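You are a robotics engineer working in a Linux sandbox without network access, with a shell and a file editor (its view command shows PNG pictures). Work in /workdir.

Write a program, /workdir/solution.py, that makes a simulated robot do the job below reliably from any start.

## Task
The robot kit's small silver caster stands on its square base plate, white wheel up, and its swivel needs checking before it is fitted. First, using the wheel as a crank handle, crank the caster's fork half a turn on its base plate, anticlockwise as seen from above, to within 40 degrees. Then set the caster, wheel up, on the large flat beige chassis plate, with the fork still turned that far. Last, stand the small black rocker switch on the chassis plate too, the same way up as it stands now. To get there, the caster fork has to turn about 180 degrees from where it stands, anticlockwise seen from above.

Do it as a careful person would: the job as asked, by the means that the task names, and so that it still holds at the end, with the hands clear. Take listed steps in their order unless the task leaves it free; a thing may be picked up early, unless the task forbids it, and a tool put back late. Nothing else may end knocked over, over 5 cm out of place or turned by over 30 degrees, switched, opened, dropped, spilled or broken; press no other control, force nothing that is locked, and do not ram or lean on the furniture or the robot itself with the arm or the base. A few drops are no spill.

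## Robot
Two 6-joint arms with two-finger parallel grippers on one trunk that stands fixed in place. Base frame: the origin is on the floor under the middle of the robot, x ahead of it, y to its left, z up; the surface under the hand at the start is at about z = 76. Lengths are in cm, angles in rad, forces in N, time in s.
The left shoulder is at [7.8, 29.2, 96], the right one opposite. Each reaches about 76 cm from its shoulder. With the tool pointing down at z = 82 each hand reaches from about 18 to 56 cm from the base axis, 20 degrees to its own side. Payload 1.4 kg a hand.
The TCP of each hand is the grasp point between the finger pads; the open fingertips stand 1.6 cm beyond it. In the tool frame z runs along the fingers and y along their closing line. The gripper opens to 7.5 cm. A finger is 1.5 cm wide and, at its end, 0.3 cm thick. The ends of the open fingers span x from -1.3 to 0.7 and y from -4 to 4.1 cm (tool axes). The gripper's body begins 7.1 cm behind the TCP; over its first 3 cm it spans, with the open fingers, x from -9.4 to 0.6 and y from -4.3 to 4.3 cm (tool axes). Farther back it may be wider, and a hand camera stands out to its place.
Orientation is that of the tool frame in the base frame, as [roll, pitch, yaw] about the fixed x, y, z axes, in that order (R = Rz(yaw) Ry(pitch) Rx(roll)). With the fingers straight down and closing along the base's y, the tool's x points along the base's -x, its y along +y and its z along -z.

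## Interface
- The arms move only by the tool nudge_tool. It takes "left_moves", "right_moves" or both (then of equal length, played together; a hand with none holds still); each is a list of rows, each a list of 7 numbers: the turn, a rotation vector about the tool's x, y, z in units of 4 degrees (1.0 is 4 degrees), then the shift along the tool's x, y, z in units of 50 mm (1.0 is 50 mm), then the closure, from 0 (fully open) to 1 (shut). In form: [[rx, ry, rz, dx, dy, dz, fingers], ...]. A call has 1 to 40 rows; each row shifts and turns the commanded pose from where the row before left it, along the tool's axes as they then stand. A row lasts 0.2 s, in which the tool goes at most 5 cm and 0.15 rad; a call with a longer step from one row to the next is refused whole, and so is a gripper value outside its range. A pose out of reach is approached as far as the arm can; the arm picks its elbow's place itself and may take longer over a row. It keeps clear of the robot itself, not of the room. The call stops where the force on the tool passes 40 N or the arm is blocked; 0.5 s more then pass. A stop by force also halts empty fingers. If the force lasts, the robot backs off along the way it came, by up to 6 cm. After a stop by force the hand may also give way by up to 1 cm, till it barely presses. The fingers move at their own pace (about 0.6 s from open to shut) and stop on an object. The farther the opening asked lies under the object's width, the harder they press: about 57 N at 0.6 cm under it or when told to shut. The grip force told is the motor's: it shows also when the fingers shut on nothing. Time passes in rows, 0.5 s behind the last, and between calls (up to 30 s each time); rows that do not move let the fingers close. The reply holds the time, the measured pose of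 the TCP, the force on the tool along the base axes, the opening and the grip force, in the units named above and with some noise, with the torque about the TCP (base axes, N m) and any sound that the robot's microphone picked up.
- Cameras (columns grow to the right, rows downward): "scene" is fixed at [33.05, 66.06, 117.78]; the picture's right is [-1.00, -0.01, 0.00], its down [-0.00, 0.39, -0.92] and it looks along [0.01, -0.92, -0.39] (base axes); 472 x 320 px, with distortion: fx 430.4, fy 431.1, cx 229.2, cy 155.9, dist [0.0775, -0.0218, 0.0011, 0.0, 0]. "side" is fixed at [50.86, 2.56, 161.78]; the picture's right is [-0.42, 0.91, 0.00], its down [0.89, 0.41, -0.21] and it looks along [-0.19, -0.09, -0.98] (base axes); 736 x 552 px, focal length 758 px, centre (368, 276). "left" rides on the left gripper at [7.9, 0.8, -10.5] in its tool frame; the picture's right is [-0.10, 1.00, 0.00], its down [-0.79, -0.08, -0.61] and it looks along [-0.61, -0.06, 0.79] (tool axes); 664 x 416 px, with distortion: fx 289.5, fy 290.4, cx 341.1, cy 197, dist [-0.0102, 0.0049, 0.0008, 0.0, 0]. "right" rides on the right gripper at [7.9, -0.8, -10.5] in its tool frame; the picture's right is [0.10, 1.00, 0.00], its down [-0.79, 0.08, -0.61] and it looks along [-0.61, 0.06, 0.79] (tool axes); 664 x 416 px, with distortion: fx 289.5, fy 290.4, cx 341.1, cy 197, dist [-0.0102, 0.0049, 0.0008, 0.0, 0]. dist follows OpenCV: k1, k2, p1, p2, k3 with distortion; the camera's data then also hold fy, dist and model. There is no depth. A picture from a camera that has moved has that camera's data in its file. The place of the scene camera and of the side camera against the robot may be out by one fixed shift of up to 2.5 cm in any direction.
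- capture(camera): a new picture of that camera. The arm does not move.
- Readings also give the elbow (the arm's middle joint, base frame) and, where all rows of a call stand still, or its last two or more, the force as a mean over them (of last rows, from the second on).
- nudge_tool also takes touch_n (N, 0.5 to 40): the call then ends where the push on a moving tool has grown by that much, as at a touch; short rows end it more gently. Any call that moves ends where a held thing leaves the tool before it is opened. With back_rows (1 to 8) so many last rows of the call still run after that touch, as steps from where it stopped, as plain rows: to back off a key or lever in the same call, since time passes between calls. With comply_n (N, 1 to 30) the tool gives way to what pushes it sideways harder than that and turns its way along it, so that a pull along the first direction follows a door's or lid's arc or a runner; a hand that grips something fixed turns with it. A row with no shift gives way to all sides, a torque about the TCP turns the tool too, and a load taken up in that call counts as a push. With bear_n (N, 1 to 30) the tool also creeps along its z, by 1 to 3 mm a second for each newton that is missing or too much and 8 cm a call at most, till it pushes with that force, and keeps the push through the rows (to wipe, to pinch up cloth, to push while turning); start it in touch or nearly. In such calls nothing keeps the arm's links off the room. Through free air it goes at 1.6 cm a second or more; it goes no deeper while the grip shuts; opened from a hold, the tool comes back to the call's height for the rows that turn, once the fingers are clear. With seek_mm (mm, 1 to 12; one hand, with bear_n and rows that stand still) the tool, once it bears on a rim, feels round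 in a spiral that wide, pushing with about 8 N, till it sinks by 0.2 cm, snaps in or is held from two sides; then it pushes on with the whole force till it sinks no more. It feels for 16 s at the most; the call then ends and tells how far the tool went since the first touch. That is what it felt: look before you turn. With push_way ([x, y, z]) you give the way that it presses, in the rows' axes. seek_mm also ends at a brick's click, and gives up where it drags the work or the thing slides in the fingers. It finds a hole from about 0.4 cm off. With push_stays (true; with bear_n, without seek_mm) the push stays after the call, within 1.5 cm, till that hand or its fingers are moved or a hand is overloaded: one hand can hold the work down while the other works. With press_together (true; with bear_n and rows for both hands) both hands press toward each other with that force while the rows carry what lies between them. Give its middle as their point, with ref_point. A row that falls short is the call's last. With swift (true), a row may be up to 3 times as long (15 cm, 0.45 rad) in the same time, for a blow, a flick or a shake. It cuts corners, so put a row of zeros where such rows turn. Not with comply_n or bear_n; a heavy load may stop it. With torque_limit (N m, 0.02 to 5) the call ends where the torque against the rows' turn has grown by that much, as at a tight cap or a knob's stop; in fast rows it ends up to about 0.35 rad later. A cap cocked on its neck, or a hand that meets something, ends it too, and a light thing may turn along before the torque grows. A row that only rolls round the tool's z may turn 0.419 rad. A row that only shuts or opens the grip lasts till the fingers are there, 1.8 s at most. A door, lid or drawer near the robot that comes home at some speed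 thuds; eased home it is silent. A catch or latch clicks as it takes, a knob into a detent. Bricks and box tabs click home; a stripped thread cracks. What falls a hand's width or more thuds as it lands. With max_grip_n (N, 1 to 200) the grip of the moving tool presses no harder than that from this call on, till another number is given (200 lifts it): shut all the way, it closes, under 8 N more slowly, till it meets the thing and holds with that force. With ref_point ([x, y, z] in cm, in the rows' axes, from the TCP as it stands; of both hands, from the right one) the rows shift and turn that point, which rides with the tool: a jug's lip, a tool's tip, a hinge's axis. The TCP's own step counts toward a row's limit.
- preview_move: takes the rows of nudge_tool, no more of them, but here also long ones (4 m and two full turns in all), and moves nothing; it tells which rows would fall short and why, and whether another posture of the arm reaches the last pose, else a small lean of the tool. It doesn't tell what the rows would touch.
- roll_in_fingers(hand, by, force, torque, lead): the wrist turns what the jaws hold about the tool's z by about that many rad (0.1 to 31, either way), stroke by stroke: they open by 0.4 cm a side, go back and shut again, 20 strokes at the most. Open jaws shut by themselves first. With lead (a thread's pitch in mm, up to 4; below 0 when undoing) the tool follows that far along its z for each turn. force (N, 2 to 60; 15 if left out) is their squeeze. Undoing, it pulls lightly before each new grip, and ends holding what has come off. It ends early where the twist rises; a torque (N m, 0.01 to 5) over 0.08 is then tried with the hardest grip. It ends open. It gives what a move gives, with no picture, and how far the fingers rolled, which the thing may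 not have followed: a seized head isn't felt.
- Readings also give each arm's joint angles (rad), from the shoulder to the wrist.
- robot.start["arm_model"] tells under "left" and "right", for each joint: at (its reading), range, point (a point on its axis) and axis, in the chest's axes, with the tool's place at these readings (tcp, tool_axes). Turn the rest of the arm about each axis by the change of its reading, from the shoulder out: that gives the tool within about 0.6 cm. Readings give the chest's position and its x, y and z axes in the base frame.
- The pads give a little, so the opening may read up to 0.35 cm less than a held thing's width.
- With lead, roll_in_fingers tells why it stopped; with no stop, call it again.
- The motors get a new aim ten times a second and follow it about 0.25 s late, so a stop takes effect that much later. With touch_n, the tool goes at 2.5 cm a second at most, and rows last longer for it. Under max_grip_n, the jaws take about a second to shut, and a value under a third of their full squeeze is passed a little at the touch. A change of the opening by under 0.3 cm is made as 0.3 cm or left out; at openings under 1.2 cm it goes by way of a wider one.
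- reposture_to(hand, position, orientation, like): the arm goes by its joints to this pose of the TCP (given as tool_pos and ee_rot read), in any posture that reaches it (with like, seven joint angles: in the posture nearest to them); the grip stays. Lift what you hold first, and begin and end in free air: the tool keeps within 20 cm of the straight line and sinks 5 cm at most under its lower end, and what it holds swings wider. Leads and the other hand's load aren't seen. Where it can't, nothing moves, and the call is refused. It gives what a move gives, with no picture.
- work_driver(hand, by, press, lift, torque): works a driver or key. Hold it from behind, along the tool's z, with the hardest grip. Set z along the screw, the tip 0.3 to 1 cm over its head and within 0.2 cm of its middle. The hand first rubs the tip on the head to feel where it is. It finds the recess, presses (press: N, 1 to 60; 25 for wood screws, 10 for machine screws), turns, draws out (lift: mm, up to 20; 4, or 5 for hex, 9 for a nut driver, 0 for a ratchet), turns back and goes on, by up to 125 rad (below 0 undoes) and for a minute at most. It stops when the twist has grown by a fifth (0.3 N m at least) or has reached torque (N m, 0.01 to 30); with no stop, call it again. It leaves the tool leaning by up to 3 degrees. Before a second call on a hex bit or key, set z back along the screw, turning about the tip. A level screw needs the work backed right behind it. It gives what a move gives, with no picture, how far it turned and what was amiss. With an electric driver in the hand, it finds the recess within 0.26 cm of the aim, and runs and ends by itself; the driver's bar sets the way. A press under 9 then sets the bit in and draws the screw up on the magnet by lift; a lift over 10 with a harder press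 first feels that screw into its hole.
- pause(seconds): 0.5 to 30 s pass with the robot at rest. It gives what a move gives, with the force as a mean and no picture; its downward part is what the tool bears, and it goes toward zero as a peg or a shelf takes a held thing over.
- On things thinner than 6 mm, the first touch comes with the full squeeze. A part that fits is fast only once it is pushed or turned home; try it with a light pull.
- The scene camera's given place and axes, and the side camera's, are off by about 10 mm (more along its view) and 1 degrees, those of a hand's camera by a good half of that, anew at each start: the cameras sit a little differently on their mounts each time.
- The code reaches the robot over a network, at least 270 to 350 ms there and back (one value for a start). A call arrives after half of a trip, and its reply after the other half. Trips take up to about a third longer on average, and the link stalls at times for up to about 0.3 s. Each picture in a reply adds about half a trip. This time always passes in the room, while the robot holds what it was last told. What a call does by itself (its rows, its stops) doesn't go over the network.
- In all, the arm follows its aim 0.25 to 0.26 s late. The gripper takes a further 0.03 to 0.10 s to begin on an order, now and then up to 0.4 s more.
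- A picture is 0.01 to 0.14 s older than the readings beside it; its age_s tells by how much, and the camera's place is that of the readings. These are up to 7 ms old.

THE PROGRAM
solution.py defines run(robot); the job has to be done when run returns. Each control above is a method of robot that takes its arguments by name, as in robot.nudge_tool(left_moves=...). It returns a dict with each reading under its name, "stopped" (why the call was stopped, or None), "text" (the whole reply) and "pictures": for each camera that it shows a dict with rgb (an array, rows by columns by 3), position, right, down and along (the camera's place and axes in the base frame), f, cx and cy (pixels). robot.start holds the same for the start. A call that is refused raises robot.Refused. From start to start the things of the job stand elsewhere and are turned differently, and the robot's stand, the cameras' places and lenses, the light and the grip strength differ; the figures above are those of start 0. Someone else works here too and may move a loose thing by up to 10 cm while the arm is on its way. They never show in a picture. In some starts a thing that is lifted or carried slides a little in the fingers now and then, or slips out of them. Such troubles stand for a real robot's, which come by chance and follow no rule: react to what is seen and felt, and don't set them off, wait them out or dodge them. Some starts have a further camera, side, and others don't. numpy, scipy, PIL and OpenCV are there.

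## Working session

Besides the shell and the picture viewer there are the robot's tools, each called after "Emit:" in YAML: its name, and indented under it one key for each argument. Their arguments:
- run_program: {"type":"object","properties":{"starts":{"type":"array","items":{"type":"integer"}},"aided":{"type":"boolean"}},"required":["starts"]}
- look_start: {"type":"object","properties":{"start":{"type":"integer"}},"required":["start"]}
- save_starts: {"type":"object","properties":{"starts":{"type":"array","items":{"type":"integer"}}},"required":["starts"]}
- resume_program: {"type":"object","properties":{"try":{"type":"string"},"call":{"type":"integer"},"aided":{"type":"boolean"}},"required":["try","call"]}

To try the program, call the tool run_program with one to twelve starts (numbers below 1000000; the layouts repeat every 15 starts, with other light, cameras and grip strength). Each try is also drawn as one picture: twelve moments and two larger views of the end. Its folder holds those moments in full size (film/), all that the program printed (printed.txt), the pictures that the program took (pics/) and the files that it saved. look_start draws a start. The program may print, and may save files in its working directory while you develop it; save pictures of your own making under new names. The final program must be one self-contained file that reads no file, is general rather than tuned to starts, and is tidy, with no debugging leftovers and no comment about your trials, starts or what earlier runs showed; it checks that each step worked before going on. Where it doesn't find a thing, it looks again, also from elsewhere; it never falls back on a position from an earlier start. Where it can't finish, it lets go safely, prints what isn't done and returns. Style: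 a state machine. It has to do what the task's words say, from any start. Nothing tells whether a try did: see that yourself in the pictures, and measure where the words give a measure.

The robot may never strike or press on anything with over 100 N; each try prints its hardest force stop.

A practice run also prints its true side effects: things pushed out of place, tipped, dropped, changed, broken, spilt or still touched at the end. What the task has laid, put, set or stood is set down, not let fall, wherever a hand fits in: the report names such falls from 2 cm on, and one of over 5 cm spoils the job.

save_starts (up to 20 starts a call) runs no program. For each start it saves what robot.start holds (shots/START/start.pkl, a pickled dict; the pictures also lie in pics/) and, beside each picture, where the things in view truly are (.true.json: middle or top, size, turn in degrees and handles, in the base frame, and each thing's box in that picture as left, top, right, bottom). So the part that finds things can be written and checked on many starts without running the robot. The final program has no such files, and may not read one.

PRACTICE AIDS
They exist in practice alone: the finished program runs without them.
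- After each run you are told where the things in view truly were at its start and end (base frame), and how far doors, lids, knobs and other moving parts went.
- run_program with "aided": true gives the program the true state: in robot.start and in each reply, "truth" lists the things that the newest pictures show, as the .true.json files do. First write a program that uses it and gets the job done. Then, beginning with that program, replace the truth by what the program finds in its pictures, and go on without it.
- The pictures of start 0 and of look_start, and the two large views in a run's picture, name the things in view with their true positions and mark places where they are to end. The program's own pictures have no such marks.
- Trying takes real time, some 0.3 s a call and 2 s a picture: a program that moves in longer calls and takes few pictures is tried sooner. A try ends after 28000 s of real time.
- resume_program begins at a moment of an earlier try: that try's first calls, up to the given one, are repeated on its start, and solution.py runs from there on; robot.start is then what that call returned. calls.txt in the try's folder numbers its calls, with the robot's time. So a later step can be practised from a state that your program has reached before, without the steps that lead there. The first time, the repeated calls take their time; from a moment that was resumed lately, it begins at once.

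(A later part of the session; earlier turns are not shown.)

Emit:
run_program:
  starts: [110,111,112,113,114,115,116,117,118,119,120,121]
  aided: true

```text
start 110: the program ran to its end; ended at 404 s after 254 calls; force stops 0; side effects: none; picture: runs/020_start110/film.png
truly, at the start (base frame, cm): caster fork middle [54.9, -0.8, 76.7], turned to -0.0 degrees (shut 0.0, open 360.0); caster middle [54.8, -0.8, 76.1], turned -75.0 degrees; chassis plate middle [46.2, -18.7, 76.1], turned 157.0 degrees; rocker switch middle [38.8, 10.4, 76.7], turned 19.0 degrees; rocker middle [38.8, 10.4, 77.5], turned to 11.0 degrees (shut 11.0, open -11.0); caster wheel middle [56.3, -0.9, 78.0], turned to 0.0 degrees (shut 0.0, open 360.0); steel parts dish middle [70.0, -13.5, 78.1], turned -90.0 degrees; soldering tile middle [71.5, -31.5, 76.3], turned -88.0 degrees
truly, at the end (base frame, cm): caster fork middle [48.8, -19.6, 77.0], turned to 182.1 degrees (shut 0.0, open 360.0); caster middle [48.9, -19.6, 76.4], turned -75.0 degrees; chassis plate middle [46.2, -18.7, 76.1], turned 157.0 degrees; rocker switch middle [41.0, -16.6, 77.0], turned 19.0 degrees; rocker middle [41.0, -16.6, 77.8], turned to 11.0 degrees (shut 11.0, open -11.0); caster wheel middle [47.4, -19.6, 78.3], turned to 448.0 degrees (shut 0.0, open 360.0); pliers middle [51.8, -56.8, 76.8], turned -20.0 degrees; sponge middle [46.0, -71.0, 77.6]; battery lead middle [68.6, 29.8, 76.2]; AA battery middle [70.3, 41.2, 76.7], turned 0.0 degrees; AA battery middle [70.3, 42.6, 76.7], turned 0.0 degrees; AA battery middle [70.3, 44.1, 76.7], turned 0.0 degrees; 9 volt battery middle [70.7, 37.3, 76.8], turned -90.0 degrees; AA battery middle [70.3, 45.5, 76.7], turned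 0.0 degrees; red lead middle [69.7, 50.8, 77.1]; solder reel middle [72.2, -42.6, 77.3], turned -90.0 degrees
truly, parts that move: caster fork turns from 0 (shut) to 360 (open) degrees: -0 at the start, -2.1 to 182.2 on the way, 182.1 at the end; rocker turns from 11 (shut) to -11 (open) degrees: 11 at the start, 11 to 11 on the way, 11 at the end; caster wheel turns from 0 (shut) to 360 (open) degrees: 0 at the start, -1 to 448 on the way, 448 at the end; test key slides from 0 (shut) to 3 (open) mm: -0 at the start, -0 to -0 on the way, -0 at the end; ribbon end turns from 0 (shut) to 75 (open) degrees: -0 at the start, -0 to -0 on the way, -0 at the end; ribbon end turns from 0 (shut) to 75 (open) degrees: -0 at the start, -0 to -0 on the way, -0 at the end; ribbon span turns from 0 (shut) to 75 (open) degrees: -0.8 at the start, -0.8 to -0.8 on the way, -0.8 at the end; ribbon span turns from 0 (shut) to 75 (open) degrees: -0.7 at the start, -0.7 to -0.7 on the way, -0.7 at the end
SURVEY MAKE_ROOM (r30) CRANK -2 (r0) CRANK 61 (r5) CRANK 117 (r5) CASTER (r5) SWITCH (r15) CHECK Done: the fork is turned by 179 degrees; both parts stand on the plate. cpu 26

start 111: the program ran to its end; ended at 634 s after 377 calls; force stops 0; side effects: none; picture: runs/020_start111/film.png
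truly, at the start (base frame, cm): caster fork middle [46.6, 11.2, 76.7], turned to -0.0 degrees (shut 0.0, open 360.0); caster middle [46.6, 11.1, 76.1], turned 35.0 degrees; chassis plate middle [47.3, -11.9, 76.1], turned 83.0 degrees; rocker switch middle [47.1, 5.7, 76.7], turned -70.0 degrees; caster wheel middle [46.1, 12.5, 78.0], turned to 0.0 degrees (shut 0.0, open 360.0); rocker middle [47.1, 5.7, 77.5], turned to 11.0 degrees (shut 11.0, open -11.0); sprung contact middle [65.0, 16.2, 78.9], slid to 0.0 (shut 0.0, open 0.3); test key middle [65.6, 10.6, 78.3], slid to -0.0 (shut 0.0, open 0.3)
truly, at the end (base frame, cm): caster fork middle [46.7, -14.0, 77.0], turned to 182.5 degrees (shut 0.0, open 360.0); caster middle [46.8, -13.8, 76.4], turned 13.0 degrees; chassis plate middle [47.1, -12.3, 76.1], turned 84.0 degrees; rocker switch middle [47.5, -6.3, 77.0], turned -21.0 degrees; pliers middle [46.8, -51.7, 76.8], turned -20.0 degrees; sponge middle [41.0, -66.0, 77.6]; caster wheel middle [46.7, -15.3, 78.3], turned to 713.8 degrees (shut 0.0, open 360.0); solder wire middle [63.2, -38.7, 78.0], turned to 0.0 degrees (shut 0.0, open 70.0); kitchen scale tare button middle [50.4, -70.5, 77.9], slid to -0.0 (shut 0.0, open 0.2); solder reel middle [67.2, -37.6, 77.3], turned -90.0 degrees; kitchen scale middle [59.0, -65.0, 76.9], turned -90.0 degrees; rocker middle [47.5, -6.3, 77.8], turned to 11.0 degrees (shut 11.0, open -11.0); soldering tile middle [66.5, -26.5, 76.3], turned -88.0 degrees; ribbon end middle [67.8, 28.7, 76.3], turned to -0.0 degrees (shut 0.0, open 75.0); ribbon end middle [67.7, 27.2, 76.3], turned to -0.0 degrees (shut 0.0, open 75.0); sprung contact middle [65.0, 16.2, 78.9], slid to 0.0 (shut 0.0, open 0.3)
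truly, parts that move: caster fork turns from 0 (shut) to 360 (open) degrees: -0 at the start, -2.4 to 182.9 on the way, 182.5 at the end; caster wheel turns from 0 (shut) to 360 (open) degrees: 0 at the start, 0 to 713.8 on the way, 713.8 at the end; rocker turns from 11 (shut) to -11 (open) degrees: 11 at the start, 11 to 11 on the way, 11 at the end; sprung contact slides from 0 (shut) to 3 (open) mm: 0 at the start, 0 to 0 on the way, 0 at the end; test key slides from 0 (shut) to 3 (open) mm: -0 at the start, -0 to -0 on the way, -0 at the end; ribbon end turns from 0 (shut) to 75 (open) degrees: -0 at the start, -0 to -0 on the way, -0 at the end; ribbon end turns from 0 (shut) to 75 (open) degrees: -0 at the start, -0 to -0 on the way, -0 at the end; ribbon span turns from 0 (shut) to 75 (open) degrees: -0.8 at the start, -0.8 to 0.7 on the way, 0.7 at the end
SURVEY MAKE_ROOM (l5) CRANK -1 (l0) CRANK 55 (l0) CRANK 123 (l0) CASTER (r15) SWITCH (l25) ? RAISE_SWITCH (l-37S) SWITCH (r10) CHECK Done: the fork is turned by 186 degrees; both parts stand on the plate. cpu 48

start 112: the program ran to its end; ended at 707 s after 423 calls; force stops 0; side effects: none; picture: runs/020_start112/film.png
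truly, at the start (base frame, cm): caster fork middle [60.4, 20.9, 76.7], turned to -0.0 degrees (shut 0.0, open 360.0); caster middle [60.5, 20.8, 76.1], turned 44.0 degrees; chassis plate middle [48.8, -21.4, 76.1], turned -122.0 degrees; rocker switch middle [41.9, 12.7, 76.7], turned 49.0 degrees; rocker middle [41.9, 12.7, 77.5], turned to 11.0 degrees (shut 11.0, open -11.0); caster wheel middle [59.8, 22.1, 78.0], turned to 0.0 degrees (shut 0.0, open 360.0); battery clip middle [69.0, 31.2, 76.3], turned -95.0 degrees; sprung contact middle [70.0, 16.2, 78.9], slid to 0.0 (shut 0.0, open 0.3); battery lead middle [68.6, 34.8, 76.2]; test key middle [70.6, 10.6, 78.3], slid to -0.0 (shut 0.0, open 0.3)
truly, at the end (base frame, cm): caster fork middle [50.6, -19.7, 77.0], turned to 183.7 degrees (shut 0.0, open 360.0); caster middle [50.5, -19.6, 76.4], turned 53.0 degrees; chassis plate middle [48.9, -21.0, 76.1], turned -122.0 degrees; rocker switch middle [46.1, -26.4, 77.0], turned -26.0 degrees; rocker middle [46.1, -26.4, 77.8], turned to 11.0 degrees (shut 11.0, open -11.0); pliers middle [51.8, -51.8, 76.8], turned -20.0 degrees; caster wheel middle [51.5, -20.8, 78.4], turned to 300.6 degrees (shut 0.0, open 360.0); sponge middle [46.0, -66.0, 77.6]; battery lead middle [68.6, 34.8, 76.2]; kitchen scale tare button middle [55.4, -70.5, 77.9], slid to -0.0 (shut 0.0, open 0.2); battery clip middle [69.0, 31.2, 76.3], turned -95.0 degrees; 9 volt battery middle [70.7, 42.3, 76.8], turned -90.0 degrees; AA battery middle [70.3, 46.2, 76.7], turned 0.0 degrees; AA battery middle [70.3, 47.6, 76.7], turned 0.0 degrees; AA battery middle [70.3, 49.1, 76.7], turned 0.0 degrees; solder reel middle [72.2, -37.6, 77.3], turned -90.0 degrees
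truly, parts that move: caster fork turns from 0 (shut) to 360 (open) degrees: -0 at the start, -0 to 186.4 on the way, 183.7 at the end; rocker turns from 11 (shut) to -11 (open) degrees: 11 at the start, 11 to 11 on the way, 11 at the end; caster wheel turns from 0 (shut) to 360 (open) degrees: 0 at the start, -182.4 to 300.6 on the way, 300.6 at the end; sprung contact slides from 0 (shut) to 3 (open) mm: 0 at the start, 0 to 0 on the way, 0 at the end; test key slides from 0 (shut) to 3 (open) mm: -0 at the start, -0 to -0 on the way, -0 at the end; kitchen scale tare button slides from 0 (shut) to 2 (open) mm: -0 at the start, -0 to -0 on the way, -0 at the end; ribbon end turns from 0 (shut) to 75 (open) degrees: -0 at the start, -0 to -0 on the way, -0 at the end; ribbon end turns from 0 (shut) to 75 (open) degrees: -0 at the start, -0 to -0 on the way, -0 at the end
SURVEY MAKE_ROOM (l25) CRANK 5 (r0) CRANK 59 (r0) CRANK 101 (r0) CRANK 148 (r5) CASTER (r10) SWITCH (r20) ? RAISE_SWITCH (r0S) RAISE_SWITCH (r-37S) SWITCH (r0) CHECK Done: the fork is turned by 180 degrees; both parts stand on the plate. cpu 51

start 113: the program ran to its end; ended at 573 s after 321 calls; force stops 0; side effects: none; picture: runs/020_start113/film.png
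truly, at the start (base frame, cm): caster fork middle [38.1, 10.3, 76.7], turned to -0.0 degrees (shut 0.0, open 360.0); caster middle [38.2, 10.2, 76.1], turned 39.0 degrees; chassis plate middle [41.9, -13.6, 76.1], turned -120.0 degrees; rocker switch middle [51.6, 1.2, 76.7], turned 110.0 degrees; caster wheel middle [37.6, 11.6, 78.0], turned to 0.0 degrees (shut 0.0, open 360.0); rocker middle [51.6, 1.2, 77.5], turned to 11.0 degrees (shut 11.0, open -11.0); sprung contact middle [65.0, 16.2, 78.9], slid to 0.0 (shut 0.0, open 0.3); test key middle [65.6, 10.6, 78.3], slid to -0.0 (shut 0.0, open 0.3); battery clip middle [64.0, 31.2, 76.3], turned -95.0 degrees; cell tester middle [67.5, 13.2, 77.6], turned -90.0 degrees; battery lead middle [63.6, 34.8, 76.2]; ribbon end middle [67.7, 27.2, 76.3], turned to -0.0 degrees (shut 0.0, open 75.0); ribbon end middle [67.8, 28.7, 76.3], turned to -0.0 degrees (shut 0.0, open 75.0); wire offcut middle [63.8, -8.2, 77.5], turned -104.0 degrees; wire offcut middle [65.0, -8.5, 77.5], turned -92.0 degrees; steel parts dish middle [65.0, -8.5, 78.1], turned -90.0 degrees
truly, at the end (base frame, cm): caster fork middle [43.4, -12.4, 77.0], turned to -178.5 degrees (shut 0.0, open 360.0); caster middle [43.4, -12.3, 76.4], turned 20.0 degrees; chassis plate middle [42.0, -14.2, 76.1], turned -118.0 degrees; rocker switch middle [39.6, -19.5, 77.0], turned 115.0 degrees; pliers middle [46.8, -51.8, 76.8], turned -20.0 degrees; rocker middle [39.6, -19.5, 77.8], turned to 11.0 degrees (shut 11.0, open -11.0); sponge middle [41.0, -66.0, 77.6]; caster wheel middle [43.5, -13.8, 78.3], turned to 530.3 degrees (shut 0.0, open 360.0); battery lead middle [63.6, 34.8, 76.2]; 9 volt battery middle [65.7, 42.3, 76.8], turned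 -90.0 degrees; AA battery middle [65.3, 46.2, 76.7], turned 0.0 degrees; AA battery middle [65.3, 47.6, 76.7], turned 0.0 degrees; AA battery middle [65.3, 49.1, 76.7], turned 0.0 degrees; solder reel middle [67.2, -37.6, 77.3], turned -90.0 degrees; barrel plug middle [66.4, 37.5, 76.4], turned -89.0 degrees; AA battery middle [65.3, 50.5, 76.7], turned 0.0 degrees
truly, parts that move: caster fork turns from 0 (shut) to 360 (open) degrees: -0 at the start, -179.4 to 183.1 on the way, -178.5 at the end; caster wheel turns from 0 (shut) to 360 (open) degrees: 0 at the start, 0 to 617.9 on the way, 530.3 at the end; rocker turns from 11 (shut) to -11 (open) degrees: 11 at the start, 11 to 11 on the way, 11 at the end; sprung contact slides from 0 (shut) to 3 (open) mm: 0 at the start, 0 to 0 on the way, 0 at the end; test key slides from 0 (shut) to 3 (open) mm: -0 at the start, -0 to -0 on the way, -0 at the end; ribbon end turns from 0 (shut) to 75 (open) degrees: -0 at the start, -0 to -0 on the way, -0 at the end; ribbon end turns from 0 (shut) to 75 (open) degrees: -0 at the start, -0 to -0 on the way, -0 at the end; ribbon span turns from 0 (shut) to 75 (open) degrees: -0.8 at the start, -0.8 to -0.8 on the way, -0.8 at the end
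SURVEY CRANK 0 (l0) CRANK 51 (l0) CRANK 120 (l0) CASTER (r15) SB: the right arm has lost what it held; ? CRANK 316 (l5) CRANK 270 (l5) CRANK 224 (l0) CASTER (r10) SWITCH (r20) ? CHECK Done: the fork is turned by 180 degrees; both parts stand on the plate. cpu 42

start 114: the program ran to its end; ended at 465 s after 271 calls; force stops 0; side effects: none; picture: runs/020_start114/film.png
truly, at the start (base frame, cm): caster fork middle [50.2, 7.2, 76.7], turned to -0.0 degrees (shut 0.0, open 360.0); caster middle [50.1, 7.3, 76.1], turned -96.0 degrees; chassis plate middle [53.0, -12.7, 76.1], turned -90.0 degrees; rocker switch middle [43.8, -4.9, 76.7], turned 144.0 degrees; rocker middle [43.8, -4.9, 77.5], turned to 11.0 degrees (shut 11.0, open -11.0); caster wheel middle [51.5, 6.7, 78.0], turned to 0.0 degrees (shut 0.0, open 360.0); steel parts dish middle [70.0, -8.5, 78.1], turned -90.0 degrees
truly, at the end (base frame, cm): caster fork middle [53.3, -9.2, 77.0], turned to 192.1 degrees (shut 0.0, open 360.0); caster middle [53.4, -9.3, 76.4], turned -124.0 degrees; chassis plate middle [53.0, -12.7, 76.1], turned -90.0 degrees; rocker switch middle [52.7, -18.4, 77.0], turned 144.0 degrees; pliers middle [51.8, -51.8, 76.8], turned -20.0 degrees; sponge middle [46.0, -66.0, 77.6]; rocker middle [52.7, -18.4, 77.8], turned to 11.0 degrees (shut 11.0, open -11.0); caster wheel middle [52.3, -8.3, 78.3], turned to 493.4 degrees (shut 0.0, open 360.0); battery lead middle [68.6, 34.8, 76.2]; kitchen scale tare button middle [55.4, -70.5, 77.9], slid to -0.0 (shut 0.0, open 0.2); battery clip middle [69.0, 31.2, 76.3], turned -95.0 degrees; 9 volt battery middle [70.7, 42.3, 76.8], turned -90.0 degrees; AA battery middle [70.3, 46.2, 76.7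], turned 0.0 degrees; AA battery middle [70.3, 47.6, 76.7], turned 0.0 degrees; AA battery middle [70.3, 49.1, 76.7], turned 0.0 degrees; AA battery middle [70.3, 50.5, 76.7], turned 0.0 degrees
truly, parts that move: caster fork turns from 0 (shut) to 360 (open) degrees: -0 at the start, -3.5 to 192.2 on the way, 192.1 at the end; rocker turns from 11 (shut) to -11 (open) degrees: 11 at the start, 11 to 11 on the way, 11 at the end; caster wheel turns from 0 (shut) to 360 (open) degrees: 0 at the start, 0 to 493.5 on the way, 493.4 at the end; sprung contact slides from 0 (shut) to 3 (open) mm: 0 at the start, 0 to 0 on the way, 0 at the end; test key slides from 0 (shut) to 3 (open) mm: -0 at the start, -0 to -0 on the way, -0 at the end; ribbon end turns from 0 (shut) to 75 (open) degrees: -0 at the start, -0 to -0 on the way, -0 at the end; ribbon end turns from 0 (shut) to 75 (open) degrees: -0 at the start, -0 to -0 on the way, -0 at the end; ribbon end turns from 0 (shut) to 75 (open) degrees: -0 at the start, -0 to -0 on the way, -0 at the end
SURVEY MAKE_ROOM (l20) CRANK -4 (l0) CRANK 55 (l0) CRANK 112 (l0) CRANK 141 (l0) CASTER (l30) SWITCH (r10) ? CHECK Done: the fork is turned by 190 degrees; both parts stand on the plate. cpu 39

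start 115: the program ran to its end; ended at 398 s after 238 calls; force stops 0; side effects: none; picture: runs/020_start115/film.png
truly, at the start (base frame, cm): caster fork middle [45.9, 21.7, 76.7], turned to -0.0 degrees (shut 0.0, open 360.0); caster middle [45.8, 21.8, 76.1], turned -121.0 degrees; chassis plate middle [42.1, -14.6, 76.1], turned 108.0 degrees; rocker switch middle [40.0, 6.9, 76.7], turned 32.0 degrees; rocker middle [40.0, 6.9, 77.5], turned to 11.0 degrees (shut 11.0, open -11.0); caster wheel middle [46.8, 20.7, 78.0], turned to 0.0 degrees (shut 0.0, open 360.0); wire offcut middle [63.8, -8.2, 77.5], turned -104.0 degrees; steel parts dish middle [65.0, -8.5, 78.1], turned -90.0 degrees; wire offcut middle [66.2, -8.8, 77.5], turned -80.0 degrees; soldering tile middle [66.5, -26.5, 76.3], turned -88.0 degrees; test key middle [65.6, 10.6, 78.3], slid to -0.0 (shut 0.0, open 0.3); cross screwdriver middle [70.0, 4.5, 77.5], turned -4.0 degrees; sprung contact middle [65.0, 16.2, 78.9], slid to 0.0 (shut 0.0, open 0.3); battery clip middle [64.0, 31.2, 76.3], turned -95.0 degrees; battery lead middle [63.6, 34.8, 76.2]; cell tester middle [67.5, 13.2, 77.6], turned -90.0 degrees
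truly, at the end (base frame, cm): caster fork middle [44.2, -20.0, 77.0], turned to 173.1 degrees (shut 0.0, open 360.0); caster middle [44.3, -20.1, 76.4], turned -119.0 degrees; chassis plate middle [42.1, -14.7, 76.1], turned 108.0 degrees; rocker switch middle [40.7, -9.1, 77.0], turned 32.0 degrees; pliers middle [46.8, -51.7, 76.8], turned -20.0 degrees; caster wheel middle [43.3, -18.9, 78.4], turned to -105.9 degrees (shut 0.0, open 360.0); sponge middle [41.0, -66.0, 77.6]; rocker middle [40.7, -9.1, 77.8], turned to 11.0 degrees (shut 11.0, open -11.0); solder reel middle [67.2, -37.6, 77.3], turned -90.0 degrees; kitchen scale tare button middle [50.4, -70.5, 77.9], slid to -0.0 (shut 0.0, open 0.2); kitchen scale middle [59.0, -65.0, 76.9], turned -90.0 degrees; soldering tile middle [66.5, -26.5, 76.3], turned -88.0 degrees; ribbon end middle [67.8, 28.7, 76.3], turned to -0.0 degrees (shut 0.0, open 75.0); ribbon end middle [67.7, 27.2, 76.3], turned to -0.0 degrees (shut 0.0, open 75.0); sprung contact middle [65.0, 16.2, 78.9], slid to 0.0 (shut 0.0, open 0.3); ribbon span middle [70.6, 29.2, 76.4], turned to -0.7 degrees (shut 0.0, open 75.0)
truly, parts that move: caster fork turns from 0 (shut) to 360 (open) degrees: -0 at the start, -0 to 179.2 on the way, 173.1 at the end; rocker turns from 11 (shut) to -11 (open) degrees: 11 at the start, 11 to 11 on the way, 11 at the end; caster wheel turns from 0 (shut) to 360 (open) degrees: 0 at the start, -136.2 to 0.8 on the way, -105.9 at the end; test key slides from 0 (shut) to 3 (open) mm: -0 at the start, -0 to -0 on the way, -0 at the end; sprung contact slides from 0 (shut) to 3 (open) mm: 0 at the start, 0 to 0 on the way, 0 at the end; ribbon end turns from 0 (shut) to 75 (open) degrees: -0 at the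 start, -0 to -0 on the way, -0 at the end; ribbon end turns from 0 (shut) to 75 (open) degrees: -0 at the start, -0 to -0 on the way, -0 at the end; ribbon end turns from 0 (shut) to 75 (open) degrees: -0 at the start, -0 to -0 on the way, -0 at the end
SURVEY CRANK 0 (l0) CRANK 54 (l0) CRANK 114 (l0) CRANK 143 (l0) CASTER (l30) SWITCH (r15) CHECK Done: the fork is turned by 174 degrees; both parts stand on the plate. cpu 29

start 116: the program ran to its end; ended at 405 s after 240 calls; force stops 0; side effects: none; picture: runs/020_start116/film.png
truly, at the start (base frame, cm): caster fork middle [37.0, 11.8, 76.7], turned to -0.0 degrees (shut 0.0, open 360.0); caster middle [37.1, 11.9, 76.1], turned 168.0 degrees; chassis plate middle [45.4, -20.3, 76.1], turned 178.0 degrees; rocker switch middle [35.9, -5.2, 76.7], turned 66.0 degrees; caster wheel middle [36.4, 10.6, 78.0], turned to 0.0 degrees (shut 0.0, open 360.0); rocker middle [35.9, -5.2, 77.5], turned to 11.0 degrees (shut 11.0, open -11.0); sprung contact middle [65.0, 11.2, 78.9], slid to 0.0 (shut 0.0, open 0.3); test key middle [65.6, 5.6, 78.3], slid to -0.0 (shut 0.0, open 0.3); battery clip middle [64.0, 26.2, 76.3], turned -95.0 degrees; cell tester middle [67.5, 8.2, 77.6], turned -90.0 degrees; battery lead middle [63.6, 29.8, 76.2]; ribbon end middle [67.7, 22.2, 76.3], turned to -0.0 degrees (shut 0.0, open 75.0); ribbon end middle [67.8, 23.7, 76.3], turned to -0.0 degrees (shut 0.0, open 75.0); cross screwdriver middle [70.0, -0.5, 77.5], turned -4.0 degrees; ribbon span middle [70.6, 22.8, 76.4], turned to -0.8 degrees (shut 0.0, open 75.0); barrel plug middle [66.4, 32.5, 76.4], turned -89.0 degrees
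truly, at the end (base frame, cm): caster fork middle [48.1, -20.2, 77.0], turned to 180.4 degrees (shut 0.0, open 360.0); caster middle [48.0, -20.2, 76.4], turned 104.0 degrees; chassis plate middle [45.4, -20.3, 76.1], turned 178.0 degrees; rocker switch middle [39.5, -20.1, 77.0], turned 65.0 degrees; rocker middle [39.5, -20.1, 77.8], turned to 11.0 degrees (shut 11.0, open -11.0); pliers middle [46.8, -56.7, 76.8], turned -20.0 degrees; caster wheel middle [49.5, -20.3, 78.4], turned to -132.5 degrees (shut 0.0, open 360.0); sponge middle [41.0, -71.0, 77.6]; AA battery middle [65.3, 41.2, 76.7], turned 0.0 degrees; AA battery middle [65.3, 42.7, 76.7], turned 0.0 degrees; AA battery middle [65.3, 44.1, 76.7], turned 0.0 degrees; battery lead middle [63.6, 29.8, 76.2]; 9 volt battery middle [65.7, 37.3, 76.8], turned -90.0 degrees; solder reel middle [67.2, -42.6, 77.3], turned -90.0 degrees; battery clip middle [64.0, 26.2, 76.3], turned -95.0 degrees; soldering tile middle [66.5, -31.5, 76.3], turned -88.0 degrees
truly, parts that move: caster fork turns from 0 (shut) to 360 (open) degrees: -0 at the start, -23.7 to 181.1 on the way, 180.4 at the end; caster wheel turns from 0 (shut) to 360 (open) degrees: 0 at the start, -133.7 to 90.9 on the way, -132.5 at the end; rocker turns from 11 (shut) to -11 (open) degrees: 11 at the start, 11 to 11 on the way, 11 at the end; sprung contact slides from 0 (shut) to 3 (open) mm: 0 at the start, 0 to 0 on the way, 0 at the end; test key slides from 0 (shut) to 3 (open) mm: -0 at the start, -0 to -0 on the way, -0 at the end; ribbon end turns from 0 (shut) to 75 (open) degrees: -0 at the start, -0 to -0 on the way, -0 at the end; ribbon end turns from 0 (shut) to 75 (open) degrees: -0 at the start, -0 to -0 on the way, -0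 at the end; ribbon span turns from 0 (shut) to 75 (open) degrees: -0.8 at the start, -0.8 to -0.8 on the way, -0.8 at the end
SURVEY CRANK 0 (l0) SB: the caster has been moved; CRANK -24 (l0) CRANK 33 (l5) CRANK 88 (l5) CRANK 136 (l0) CASTER (r20) SWITCH (r5) CHECK Done: the fork is turned by 180 degrees; both parts stand on the plate. cpu 30

start 117: the program ran to its end; ended at 514 s after 273 calls; force stops 0; side effects: none; picture: runs/020_start117/film.png
truly, at the start (base frame, cm): caster fork middle [65.9, 5.7, 76.7], turned to -0.0 degrees (shut 0.0, open 360.0); caster middle [66.0, 5.7, 76.1], turned 88.0 degrees; chassis plate middle [57.4, -8.5, 76.1], turned -86.0 degrees; rocker switch middle [44.0, -3.2, 76.7], turned -89.0 degrees; rocker middle [44.0, -3.2, 77.5], turned to 11.0 degrees (shut 11.0, open -11.0); caster wheel middle [64.6, 6.2, 78.0], turned to 0.0 degrees (shut 0.0, open 360.0); pliers middle [56.8, -51.8, 76.8], turned -20.0 degrees; wire offcut middle [73.8, -8.2, 77.5], turned -104.0 degrees; wire offcut middle [75.0, -8.5, 77.5], turned -92.0 degrees; steel parts dish middle [75.0, -8.5, 78.1], turned -90.0 degrees
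truly, at the end (base frame, cm): caster fork middle [57.8, -5.9, 77.0], turned to 166.0 degrees (shut 0.0, open 360.0); caster middle [57.6, -6.0, 76.4], turned 135.0 degrees; chassis plate middle [57.4, -8.5, 76.1], turned -86.0 degrees; rocker switch middle [58.5, -13.6, 77.0], turned -151.0 degrees; pliers middle [56.8, -51.8, 76.8], turned -20.0 degrees; sponge middle [51.0, -66.0, 77.6]; rocker middle [58.5, -13.6, 77.8], turned to 11.0 degrees (shut 11.0, open -11.0)
truly, parts that move: caster fork turns from 0 (shut) to 360 (open) degrees: -0 at the start, -2.9 to 177.8 on the way, 166 at the end; rocker turns from 11 (shut) to -11 (open) degrees: 11 at the start, 11 to 11 on the way, 11 at the end; caster wheel turns from 0 (shut) to 360 (open) degrees: 0 at the start, 0 to 225.3 on the way, 182.7 at the end; sprung contact slides from 0 (shut) to 3 (open) mm: 0 at the start, 0 to 0 on the way, 0 at the end; test key slides from 0 (shut) to 3 (open) mm: -0 at the start, -0 to -0 on the way, -0 at the end; ribbon end turns from 0 (shut) to 75 (open) degrees: -0 at the start, -0 to -0 on the way, -0 at the end; ribbon end turns from 0 (shut) to 75 (open) degrees: -0 at the start, -0 to -0 on the way, -0 at the end; ribbon end turns from 0 (shut) to 75 (open) degrees: -0 at the start, -0 to -0 on the way, -0 at the end
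SURVEY MAKE_ROOM (l40) SB: the caster has been moved; MAKE_ROOM (l40) CRANK 3 (r0) CRANK 56 (r0) CRANK 125 (r0) CASTER (r25) SWITCH (r20) CHECK ? Done: the fork is turned by 168 degrees; both parts stand on the plate. cpu 62

start 118: the program ran to its end; ended at 424 s after 242 calls; force stops 0; side effects: none; picture: runs/020_start118/film.png
truly, at the start (base frame, cm): caster fork middle [53.1, 16.7, 76.7], turned to -0.0 degrees (shut 0.0, open 360.0); caster middle [53.0, 16.8, 76.1], turned -120.0 degrees; chassis plate middle [50.4, -11.3, 76.1], turned -72.0 degrees; rocker switch middle [42.0, 9.4, 76.7], turned 7.0 degrees; rocker middle [42.0, 9.4, 77.5], turned to 11.0 degrees (shut 11.0, open -11.0); caster wheel middle [54.0, 15.7, 78.0], turned to 0.0 degrees (shut 0.0, open 360.0); wire offcut middle [68.8, -13.2, 77.5], turned -104.0 degrees; battery clip middle [69.0, 26.2, 76.3], turned -95.0 degrees; wire offcut middle [70.0, -13.5, 77.5], turned -92.0 degrees; steel parts dish middle [70.0, -13.5, 78.1], turned -90.0 degrees; battery lead middle [68.6, 29.8, 76.2]; sprung contact middle [70.0, 11.2, 78.9], slid to 0.0 (shut 0.0, open 0.3); wire offcut middle [71.2, -13.8, 77.5], turned -80.0 degrees; test key middle [70.6, 5.6, 78.3], slid to -0.0 (shut 0.0, open 0.3); ribbon end middle [72.7, 22.2, 76.3], turned to -0.0 degrees (shut 0.0, open 75.0); ribbon end middle [72.8, 23.7, 76.3], turned to -0.0 degrees (shut 0.0, open 75.0)
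truly, at the end (base frame, cm): caster fork middle [50.0, -8.3, 77.0], turned to 183.4 degrees (shut 0.0, open 360.0); caster middle [50.1, -8.4, 76.4], turned -127.0 degrees; chassis plate middle [50.4, -11.6, 76.1], turned -72.0 degrees; rocker switch middle [52.3, -17.6, 77.0], turned 7.0 degrees; pliers middle [51.8, -56.7, 76.8], turned -20.0 degrees; rocker middle [52.3, -17.6, 77.8], turned to 11.0 degrees (shut 11.0, open -11.0); sponge middle [46.0, -71.0, 77.6]; caster wheel middle [49.1, -7.3, 78.4], turned to -66.7 degrees (shut 0.0, open 360.0); battery lead middle [68.6, 29.8, 76.2]; battery clip middle [69.0, 26.2, 76.3], turned -95.0 degrees; solder reel middle [72.2, -42.6, 77.3], turned -90.0 degrees; soldering tile middle [71.5, -31.5, 76.3], turned -88.0 degrees; barrel plug middle [71.4, 32.5, 76.4], turned -89.0 degrees
truly, parts that move: caster fork turns from 0 (shut) to 360 (open) degrees: -0 at the start, -0 to 184.9 on the way, 183.4 at the end; rocker turns from 11 (shut) to -11 (open) degrees: 11 at the start, 11 to 11 on the way, 11 at the end; caster wheel turns from 0 (shut) to 360 (open) degrees: 0 at the start, -164.4 to 80.3 on the way, -66.7 at the end; sprung contact slides from 0 (shut) to 3 (open) mm: 0 at the start, 0 to 0 on the way, 0 at the end; test key slides from 0 (shut) to 3 (open) mm: -0 at the start, -0 to -0 on the way, -0 at the end; ribbon end turns from 0 (shut) to 75 (open) degrees: -0 at the start, -0 to -0 on the way, -0 at the end; ribbon end turns from 0 (shut) to 75 (open) degrees: -0 at the start, -0 to -0 on the way, -0 at the end; ribbon span turns from 0 (shut) to 75 (open) degrees: -0.8 at the start, -0.8 to -0.8 on the way, -0.8 at the end
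SURVEY CRANK 0 (l10) CRANK 55 (l10) CRANK 108 (l5) CRANK 150 (l5) CASTER (l25) SWITCH (r20) CHECK Done: the fork is turned by 182 degrees; both parts stand on the plate. cpu 30

start 119: the program ran to its end; ended at 408 s after 217 calls; force stops 0; side effects: none; picture: runs/020_start119/film.png
truly, at the start (base frame, cm): caster fork middle [50.5, 17.8, 76.7], turned to -0.0 degrees (shut 0.0, open 360.0); caster middle [50.5, 17.9, 76.1], turned -171.0 degrees; chassis plate middle [53.7, -14.2, 76.1], turned -24.0 degrees; rocker switch middle [51.4, 4.3, 76.7], turned -173.0 degrees; rocker middle [51.4, 4.3, 77.5], turned to 11.0 degrees (shut 11.0, open -11.0); caster wheel middle [50.3, 16.4, 78.0], turned to 0.0 degrees (shut 0.0, open 360.0)
truly, at the end (base frame, cm): caster fork middle [50.3, -13.5, 77.0], turned to 184.7 degrees (shut 0.0, open 360.0); caster middle [50.4, -13.6, 76.4], turned -129.0 degrees; chassis plate middle [53.7, -14.1, 76.1], turned -23.0 degrees; rocker switch middle [58.9, -16.6, 77.0], turned -174.0 degrees; pliers middle [56.8, -46.7, 76.8], turned -20.0 degrees; sponge middle [51.0, -61.0, 77.6]; caster wheel middle [49.5, -12.4, 78.4], turned to 193.9 degrees (shut 0.0, open 360.0); rocker middle [58.9, -16.6, 77.8], turned to 11.0 degrees (shut 11.0, open -11.0); kitchen scale tare button middle [60.4, -65.5, 77.9], slid to -0.0 (shut 0.0, open 0.2)
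truly, parts that move: caster fork turns from 0 (shut) to 360 (open) degrees: -0 at the start, -0 to 185.7 on the way, 184.7 at the end; rocker turns from 11 (shut) to -11 (open) degrees: 11 at the start, 11 to 11 on the way, 11 at the end; caster wheel turns from 0 (shut) to 360 (open) degrees: 0 at the start, 0 to 197 on the way, 193.9 at the end; sprung contact slides from 0 (shut) to 3 (open) mm: 0 at the start, 0 to 0 on the way, 0 at the end; test key slides from 0 (shut) to 3 (open) mm: -0 at the start, -0 to -0 on the way, -0 at the end; ribbon end turns from 0 (shut) to 75 (open) degrees: -0 at the start, -0 to -0 on the way, -0 at the end; ribbon end turns from 0 (shut) to 75 (open) degrees: -0 at the start, -0 to -0 on the way, -0 at the end; ribbon end turns from 0 (shut) to 75 (open) degrees: -0 at the start, -0 to -0 on the way, -0 at the end
SURVEY CRANK 0 (l5) CRANK 61 (l0) CRANK 117 (l5) CASTER (l30) SWITCH (r30) CHECK Done: the fork is turned by 184 degrees; both parts stand on the plate. cpu 45

start 120: the program ran to its end; ended at 429 s after 246 calls; force stops 0; side effects: none; picture: runs/020_start120/film.png
truly, at the start (base frame, cm): caster fork middle [41.4, 8.0, 76.7], turned to -0.0 degrees (shut 0.0, open 360.0); caster middle [41.3, 8.1, 76.1], turned -110.0 degrees; chassis plate middle [45.4, -6.9, 76.1], turned -71.0 degrees; rocker switch middle [49.5, 9.6, 76.7], turned 26.0 degrees; caster wheel middle [42.5, 7.2, 78.0], turned to 0.0 degrees (shut 0.0, open 360.0); rocker middle [49.5, 9.6, 77.5], turned to 11.0 degrees (shut 11.0, open -11.0); sprung contact middle [65.0, 16.2, 78.9], slid to 0.0 (shut 0.0, open 0.3); test key middle [65.6, 10.6, 78.3], slid to -0.0 (shut 0.0, open 0.3); cell tester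 middle [67.5, 13.2, 77.6], turned -90.0 degrees; wire offcut middle [63.8, -8.2, 77.5], turned -104.0 degrees
truly, at the end (base frame, cm): caster fork middle [44.4, -3.3, 77.0], turned to 181.7 degrees (shut 0.0, open 360.0); caster middle [44.5, -3.4, 76.4], turned -113.0 degrees; chassis plate middle [45.4, -6.9, 76.1], turned -71.0 degrees; rocker switch middle [47.2, -12.6, 77.0], turned 26.0 degrees; pliers middle [46.8, -51.8, 76.8], turned -20.0 degrees; sponge middle [41.0, -66.0, 77.6]; rocker middle [47.2, -12.6, 77.8], turned to 11.0 degrees (shut 11.0, open -11.0); AA battery middle [65.3, 46.2, 76.7], turned 0.0 degrees; AA battery middle [65.3, 47.6, 76.7], turned 0.0 degrees; AA battery middle [65.3, 49.1, 76.7], turned 0.0 degrees; solder reel middle [67.2, -37.6, 77.3], turned -90.0 degrees; AA battery middle [65.3, 50.5, 76.7], turned 0.0 degrees; kitchen scale tare button middle [50.4, -70.5, 77.9], slid to -0.0 (shut 0.0, open 0.2); red lead middle [64.7, 55.8, 77.1]; kitchen scale middle [59.0, -65.0, 76.9], turned -90.0 degrees; soldering tile middle [66.5, -26.5, 76.3], turned -88.0 degrees
truly, parts that move: caster fork turns from 0 (shut) to 360 (open) degrees: -0 at the start, -0 to 181.9 on the way, 181.7 at the end; caster wheel turns from 0 (shut) to 360 (open) degrees: 0 at the start, -58.5 to 181.5 on the way, 153.7 at the end; rocker turns from 11 (shut) to -11 (open) degrees: 11 at the start, 11 to 11 on the way, 11 at the end; sprung contact slides from 0 (shut) to 3 (open) mm: 0 at the start, 0 to 0 on the way, 0 at the end; test key slides from 0 (shut) to 3 (open) mm: -0 at the start, -0 to -0 on the way, -0 at the end; ribbon end turns from 0 (shut) to 75 (open) degrees: -0 at the start, -0 to -0 on the way, -0 at the end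; ribbon end turns from 0 (shut) to 75 (open) degrees: -0 at the start, -0 to -0 on the way, -0 at the end; ribbon span turns from 0 (shut) to 75 (open) degrees: -0.8 at the start, -0.8 to -0.7 on the way, -0.7 at the end
SURVEY CRANK 0 (l0) CRANK 56 (l0) CRANK 116 (l0) CASTER (l15) SWITCH (l10) SWITCH (r10) CHECK Done: the fork is turned by 179 degrees; both parts stand on the plate. cpu 28

start 121: the program ran to its end; ended at 546 s after 316 calls; force stops 0; side effects: none; picture: runs/020_start121/film.png
truly, at the start (base frame, cm): caster fork middle [50.7, 21.0, 76.7], turned to -0.0 degrees (shut 0.0, open 360.0); caster middle [50.6, 21.1, 76.1], turned -104.0 degrees; chassis plate middle [56.5, -19.6, 76.1], turned -78.0 degrees; rocker switch middle [46.8, 2.8, 76.7], turned -122.0 degrees; rocker middle [46.8, 2.8, 77.5], turned to 11.0 degrees (shut 11.0, open -11.0); caster wheel middle [51.9, 20.3, 78.0], turned to 0.0 degrees (shut 0.0, open 360.0)
truly, at the end (base frame, cm): caster fork middle [56.5, -17.4, 77.0], turned to 181.8 degrees (shut 0.0, open 360.0); caster middle [56.6, -17.3, 76.4], turned -36.0 degrees; chassis plate middle [56.9, -19.5, 76.1], turned -77.0 degrees; rocker switch middle [58.6, -25.3, 77.0], turned -169.0 degrees; pliers middle [56.8, -51.7, 76.8], turned -20.0 degrees; rocker middle [58.6, -25.3, 77.8], turned to 11.0 degrees (shut 11.0, open -11.0); caster wheel middle [55.4, -18.3, 78.3], turned to 57.9 degrees (shut 0.0, open 360.0); sponge middle [51.0, -66.0, 77.6]
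truly, parts that move: caster fork turns from 0 (shut) to 360 (open) degrees: -0 at the start, -0 to 187.1 on the way, 181.8 at the end; rocker turns from 11 (shut) to -11 (open) degrees: 11 at the start, 11 to 11 on the way, 11 at the end; caster wheel turns from 0 (shut) to 360 (open) degrees: 0 at the start, -422.1 to 75.9 on the way, 57.9 at the end; sprung contact slides from 0 (shut) to 3 (open) mm: 0 at the start, 0 to 0 on the way, 0 at the end; test key slides from 0 (shut) to 3 (open) mm: -0 at the start, -0 to -0 on the way, -0 at the end; ribbon end turns from 0 (shut) to 75 (open) degrees: -0 at the start, -0 to -0 on the way, -0 at the end; ribbon end turns from 0 (shut) to 75 (open) degrees: -0 at the start, -0 to -0 on the way, -0 at the end; ribbon span turns from 0 (shut) to 75 (open) degrees: -0.8 at the start, -0.8 to -0.8 on the way, -0.8 at the end
SURVEY CRANK 0 (l0) CRANK 64 (l5) CRANK 121 (l5) CASTER (l10) CASTER (r25) SB: the caster has been moved; CASTER (l10) CASTER (r25) SWITCH (r20) CHECK Done: the fork is turned by 178 degrees; both parts stand on the plate. cpu 35
```

```bash
cd /workdir && cat dev/lg.sh dev/mv.sh dev/build.sh && wc -l src/*.py && ls runs | tail -15
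```

```text
# lg.sh RUN FROM TO : compact log
awk -v a=$2 -v b=$3 '{n=substr($1,2)+0} n>=a && n<=b' /workdir/runs/$1/log.txt | grep -v "plain True\|INSPECT\|the fork has" | sed -E "s/${4:-r}\[[^]]*\] y-?[0-9]+ t[0-9]+//; s/\| true +//; s/ +/ /g" | cut -c1-140
awk -v a=$2 -v b=$3 '$1>=a && $1<=b' /workdir/runs/$1/moves.txt | sed -E "s/ ${4:-r}\[[^]]*\] y-?[0-9]+ t[0-9]+//; s/lead \[[^]]*\]//; s/ +/ /g; s/\[ /[/g; s/^([0-9]+) [0-9]+/\1/" | cut -c1-170
cd /workdir
if [ "$1" = dev ]; then (cat src/[a-e]_*.py; echo; echo "_DROPS = ${2:-0}"; cat dev/wrap.py) > solution.py; else cat src/[a-e]_*.py | grep -v '_LOG' > solution.py; fi
python -c "import ast;ast.parse(open('solution.py').read())" && python -m pyflakes solution.py 2>/dev/null; wc -l solution.py
   49 src/a_head.py
  155 src/b_view.py
  280 src/c_find.py
  247 src/d_arm.py
  569 src/e_job.py
 1300 total
019_start81
019_start96
019_start97
020_start110
020_start111
020_start112
020_start113
020_start114
020_start115
020_start116
020_start117
020_start118
020_start119
020_start120
020_start121
```

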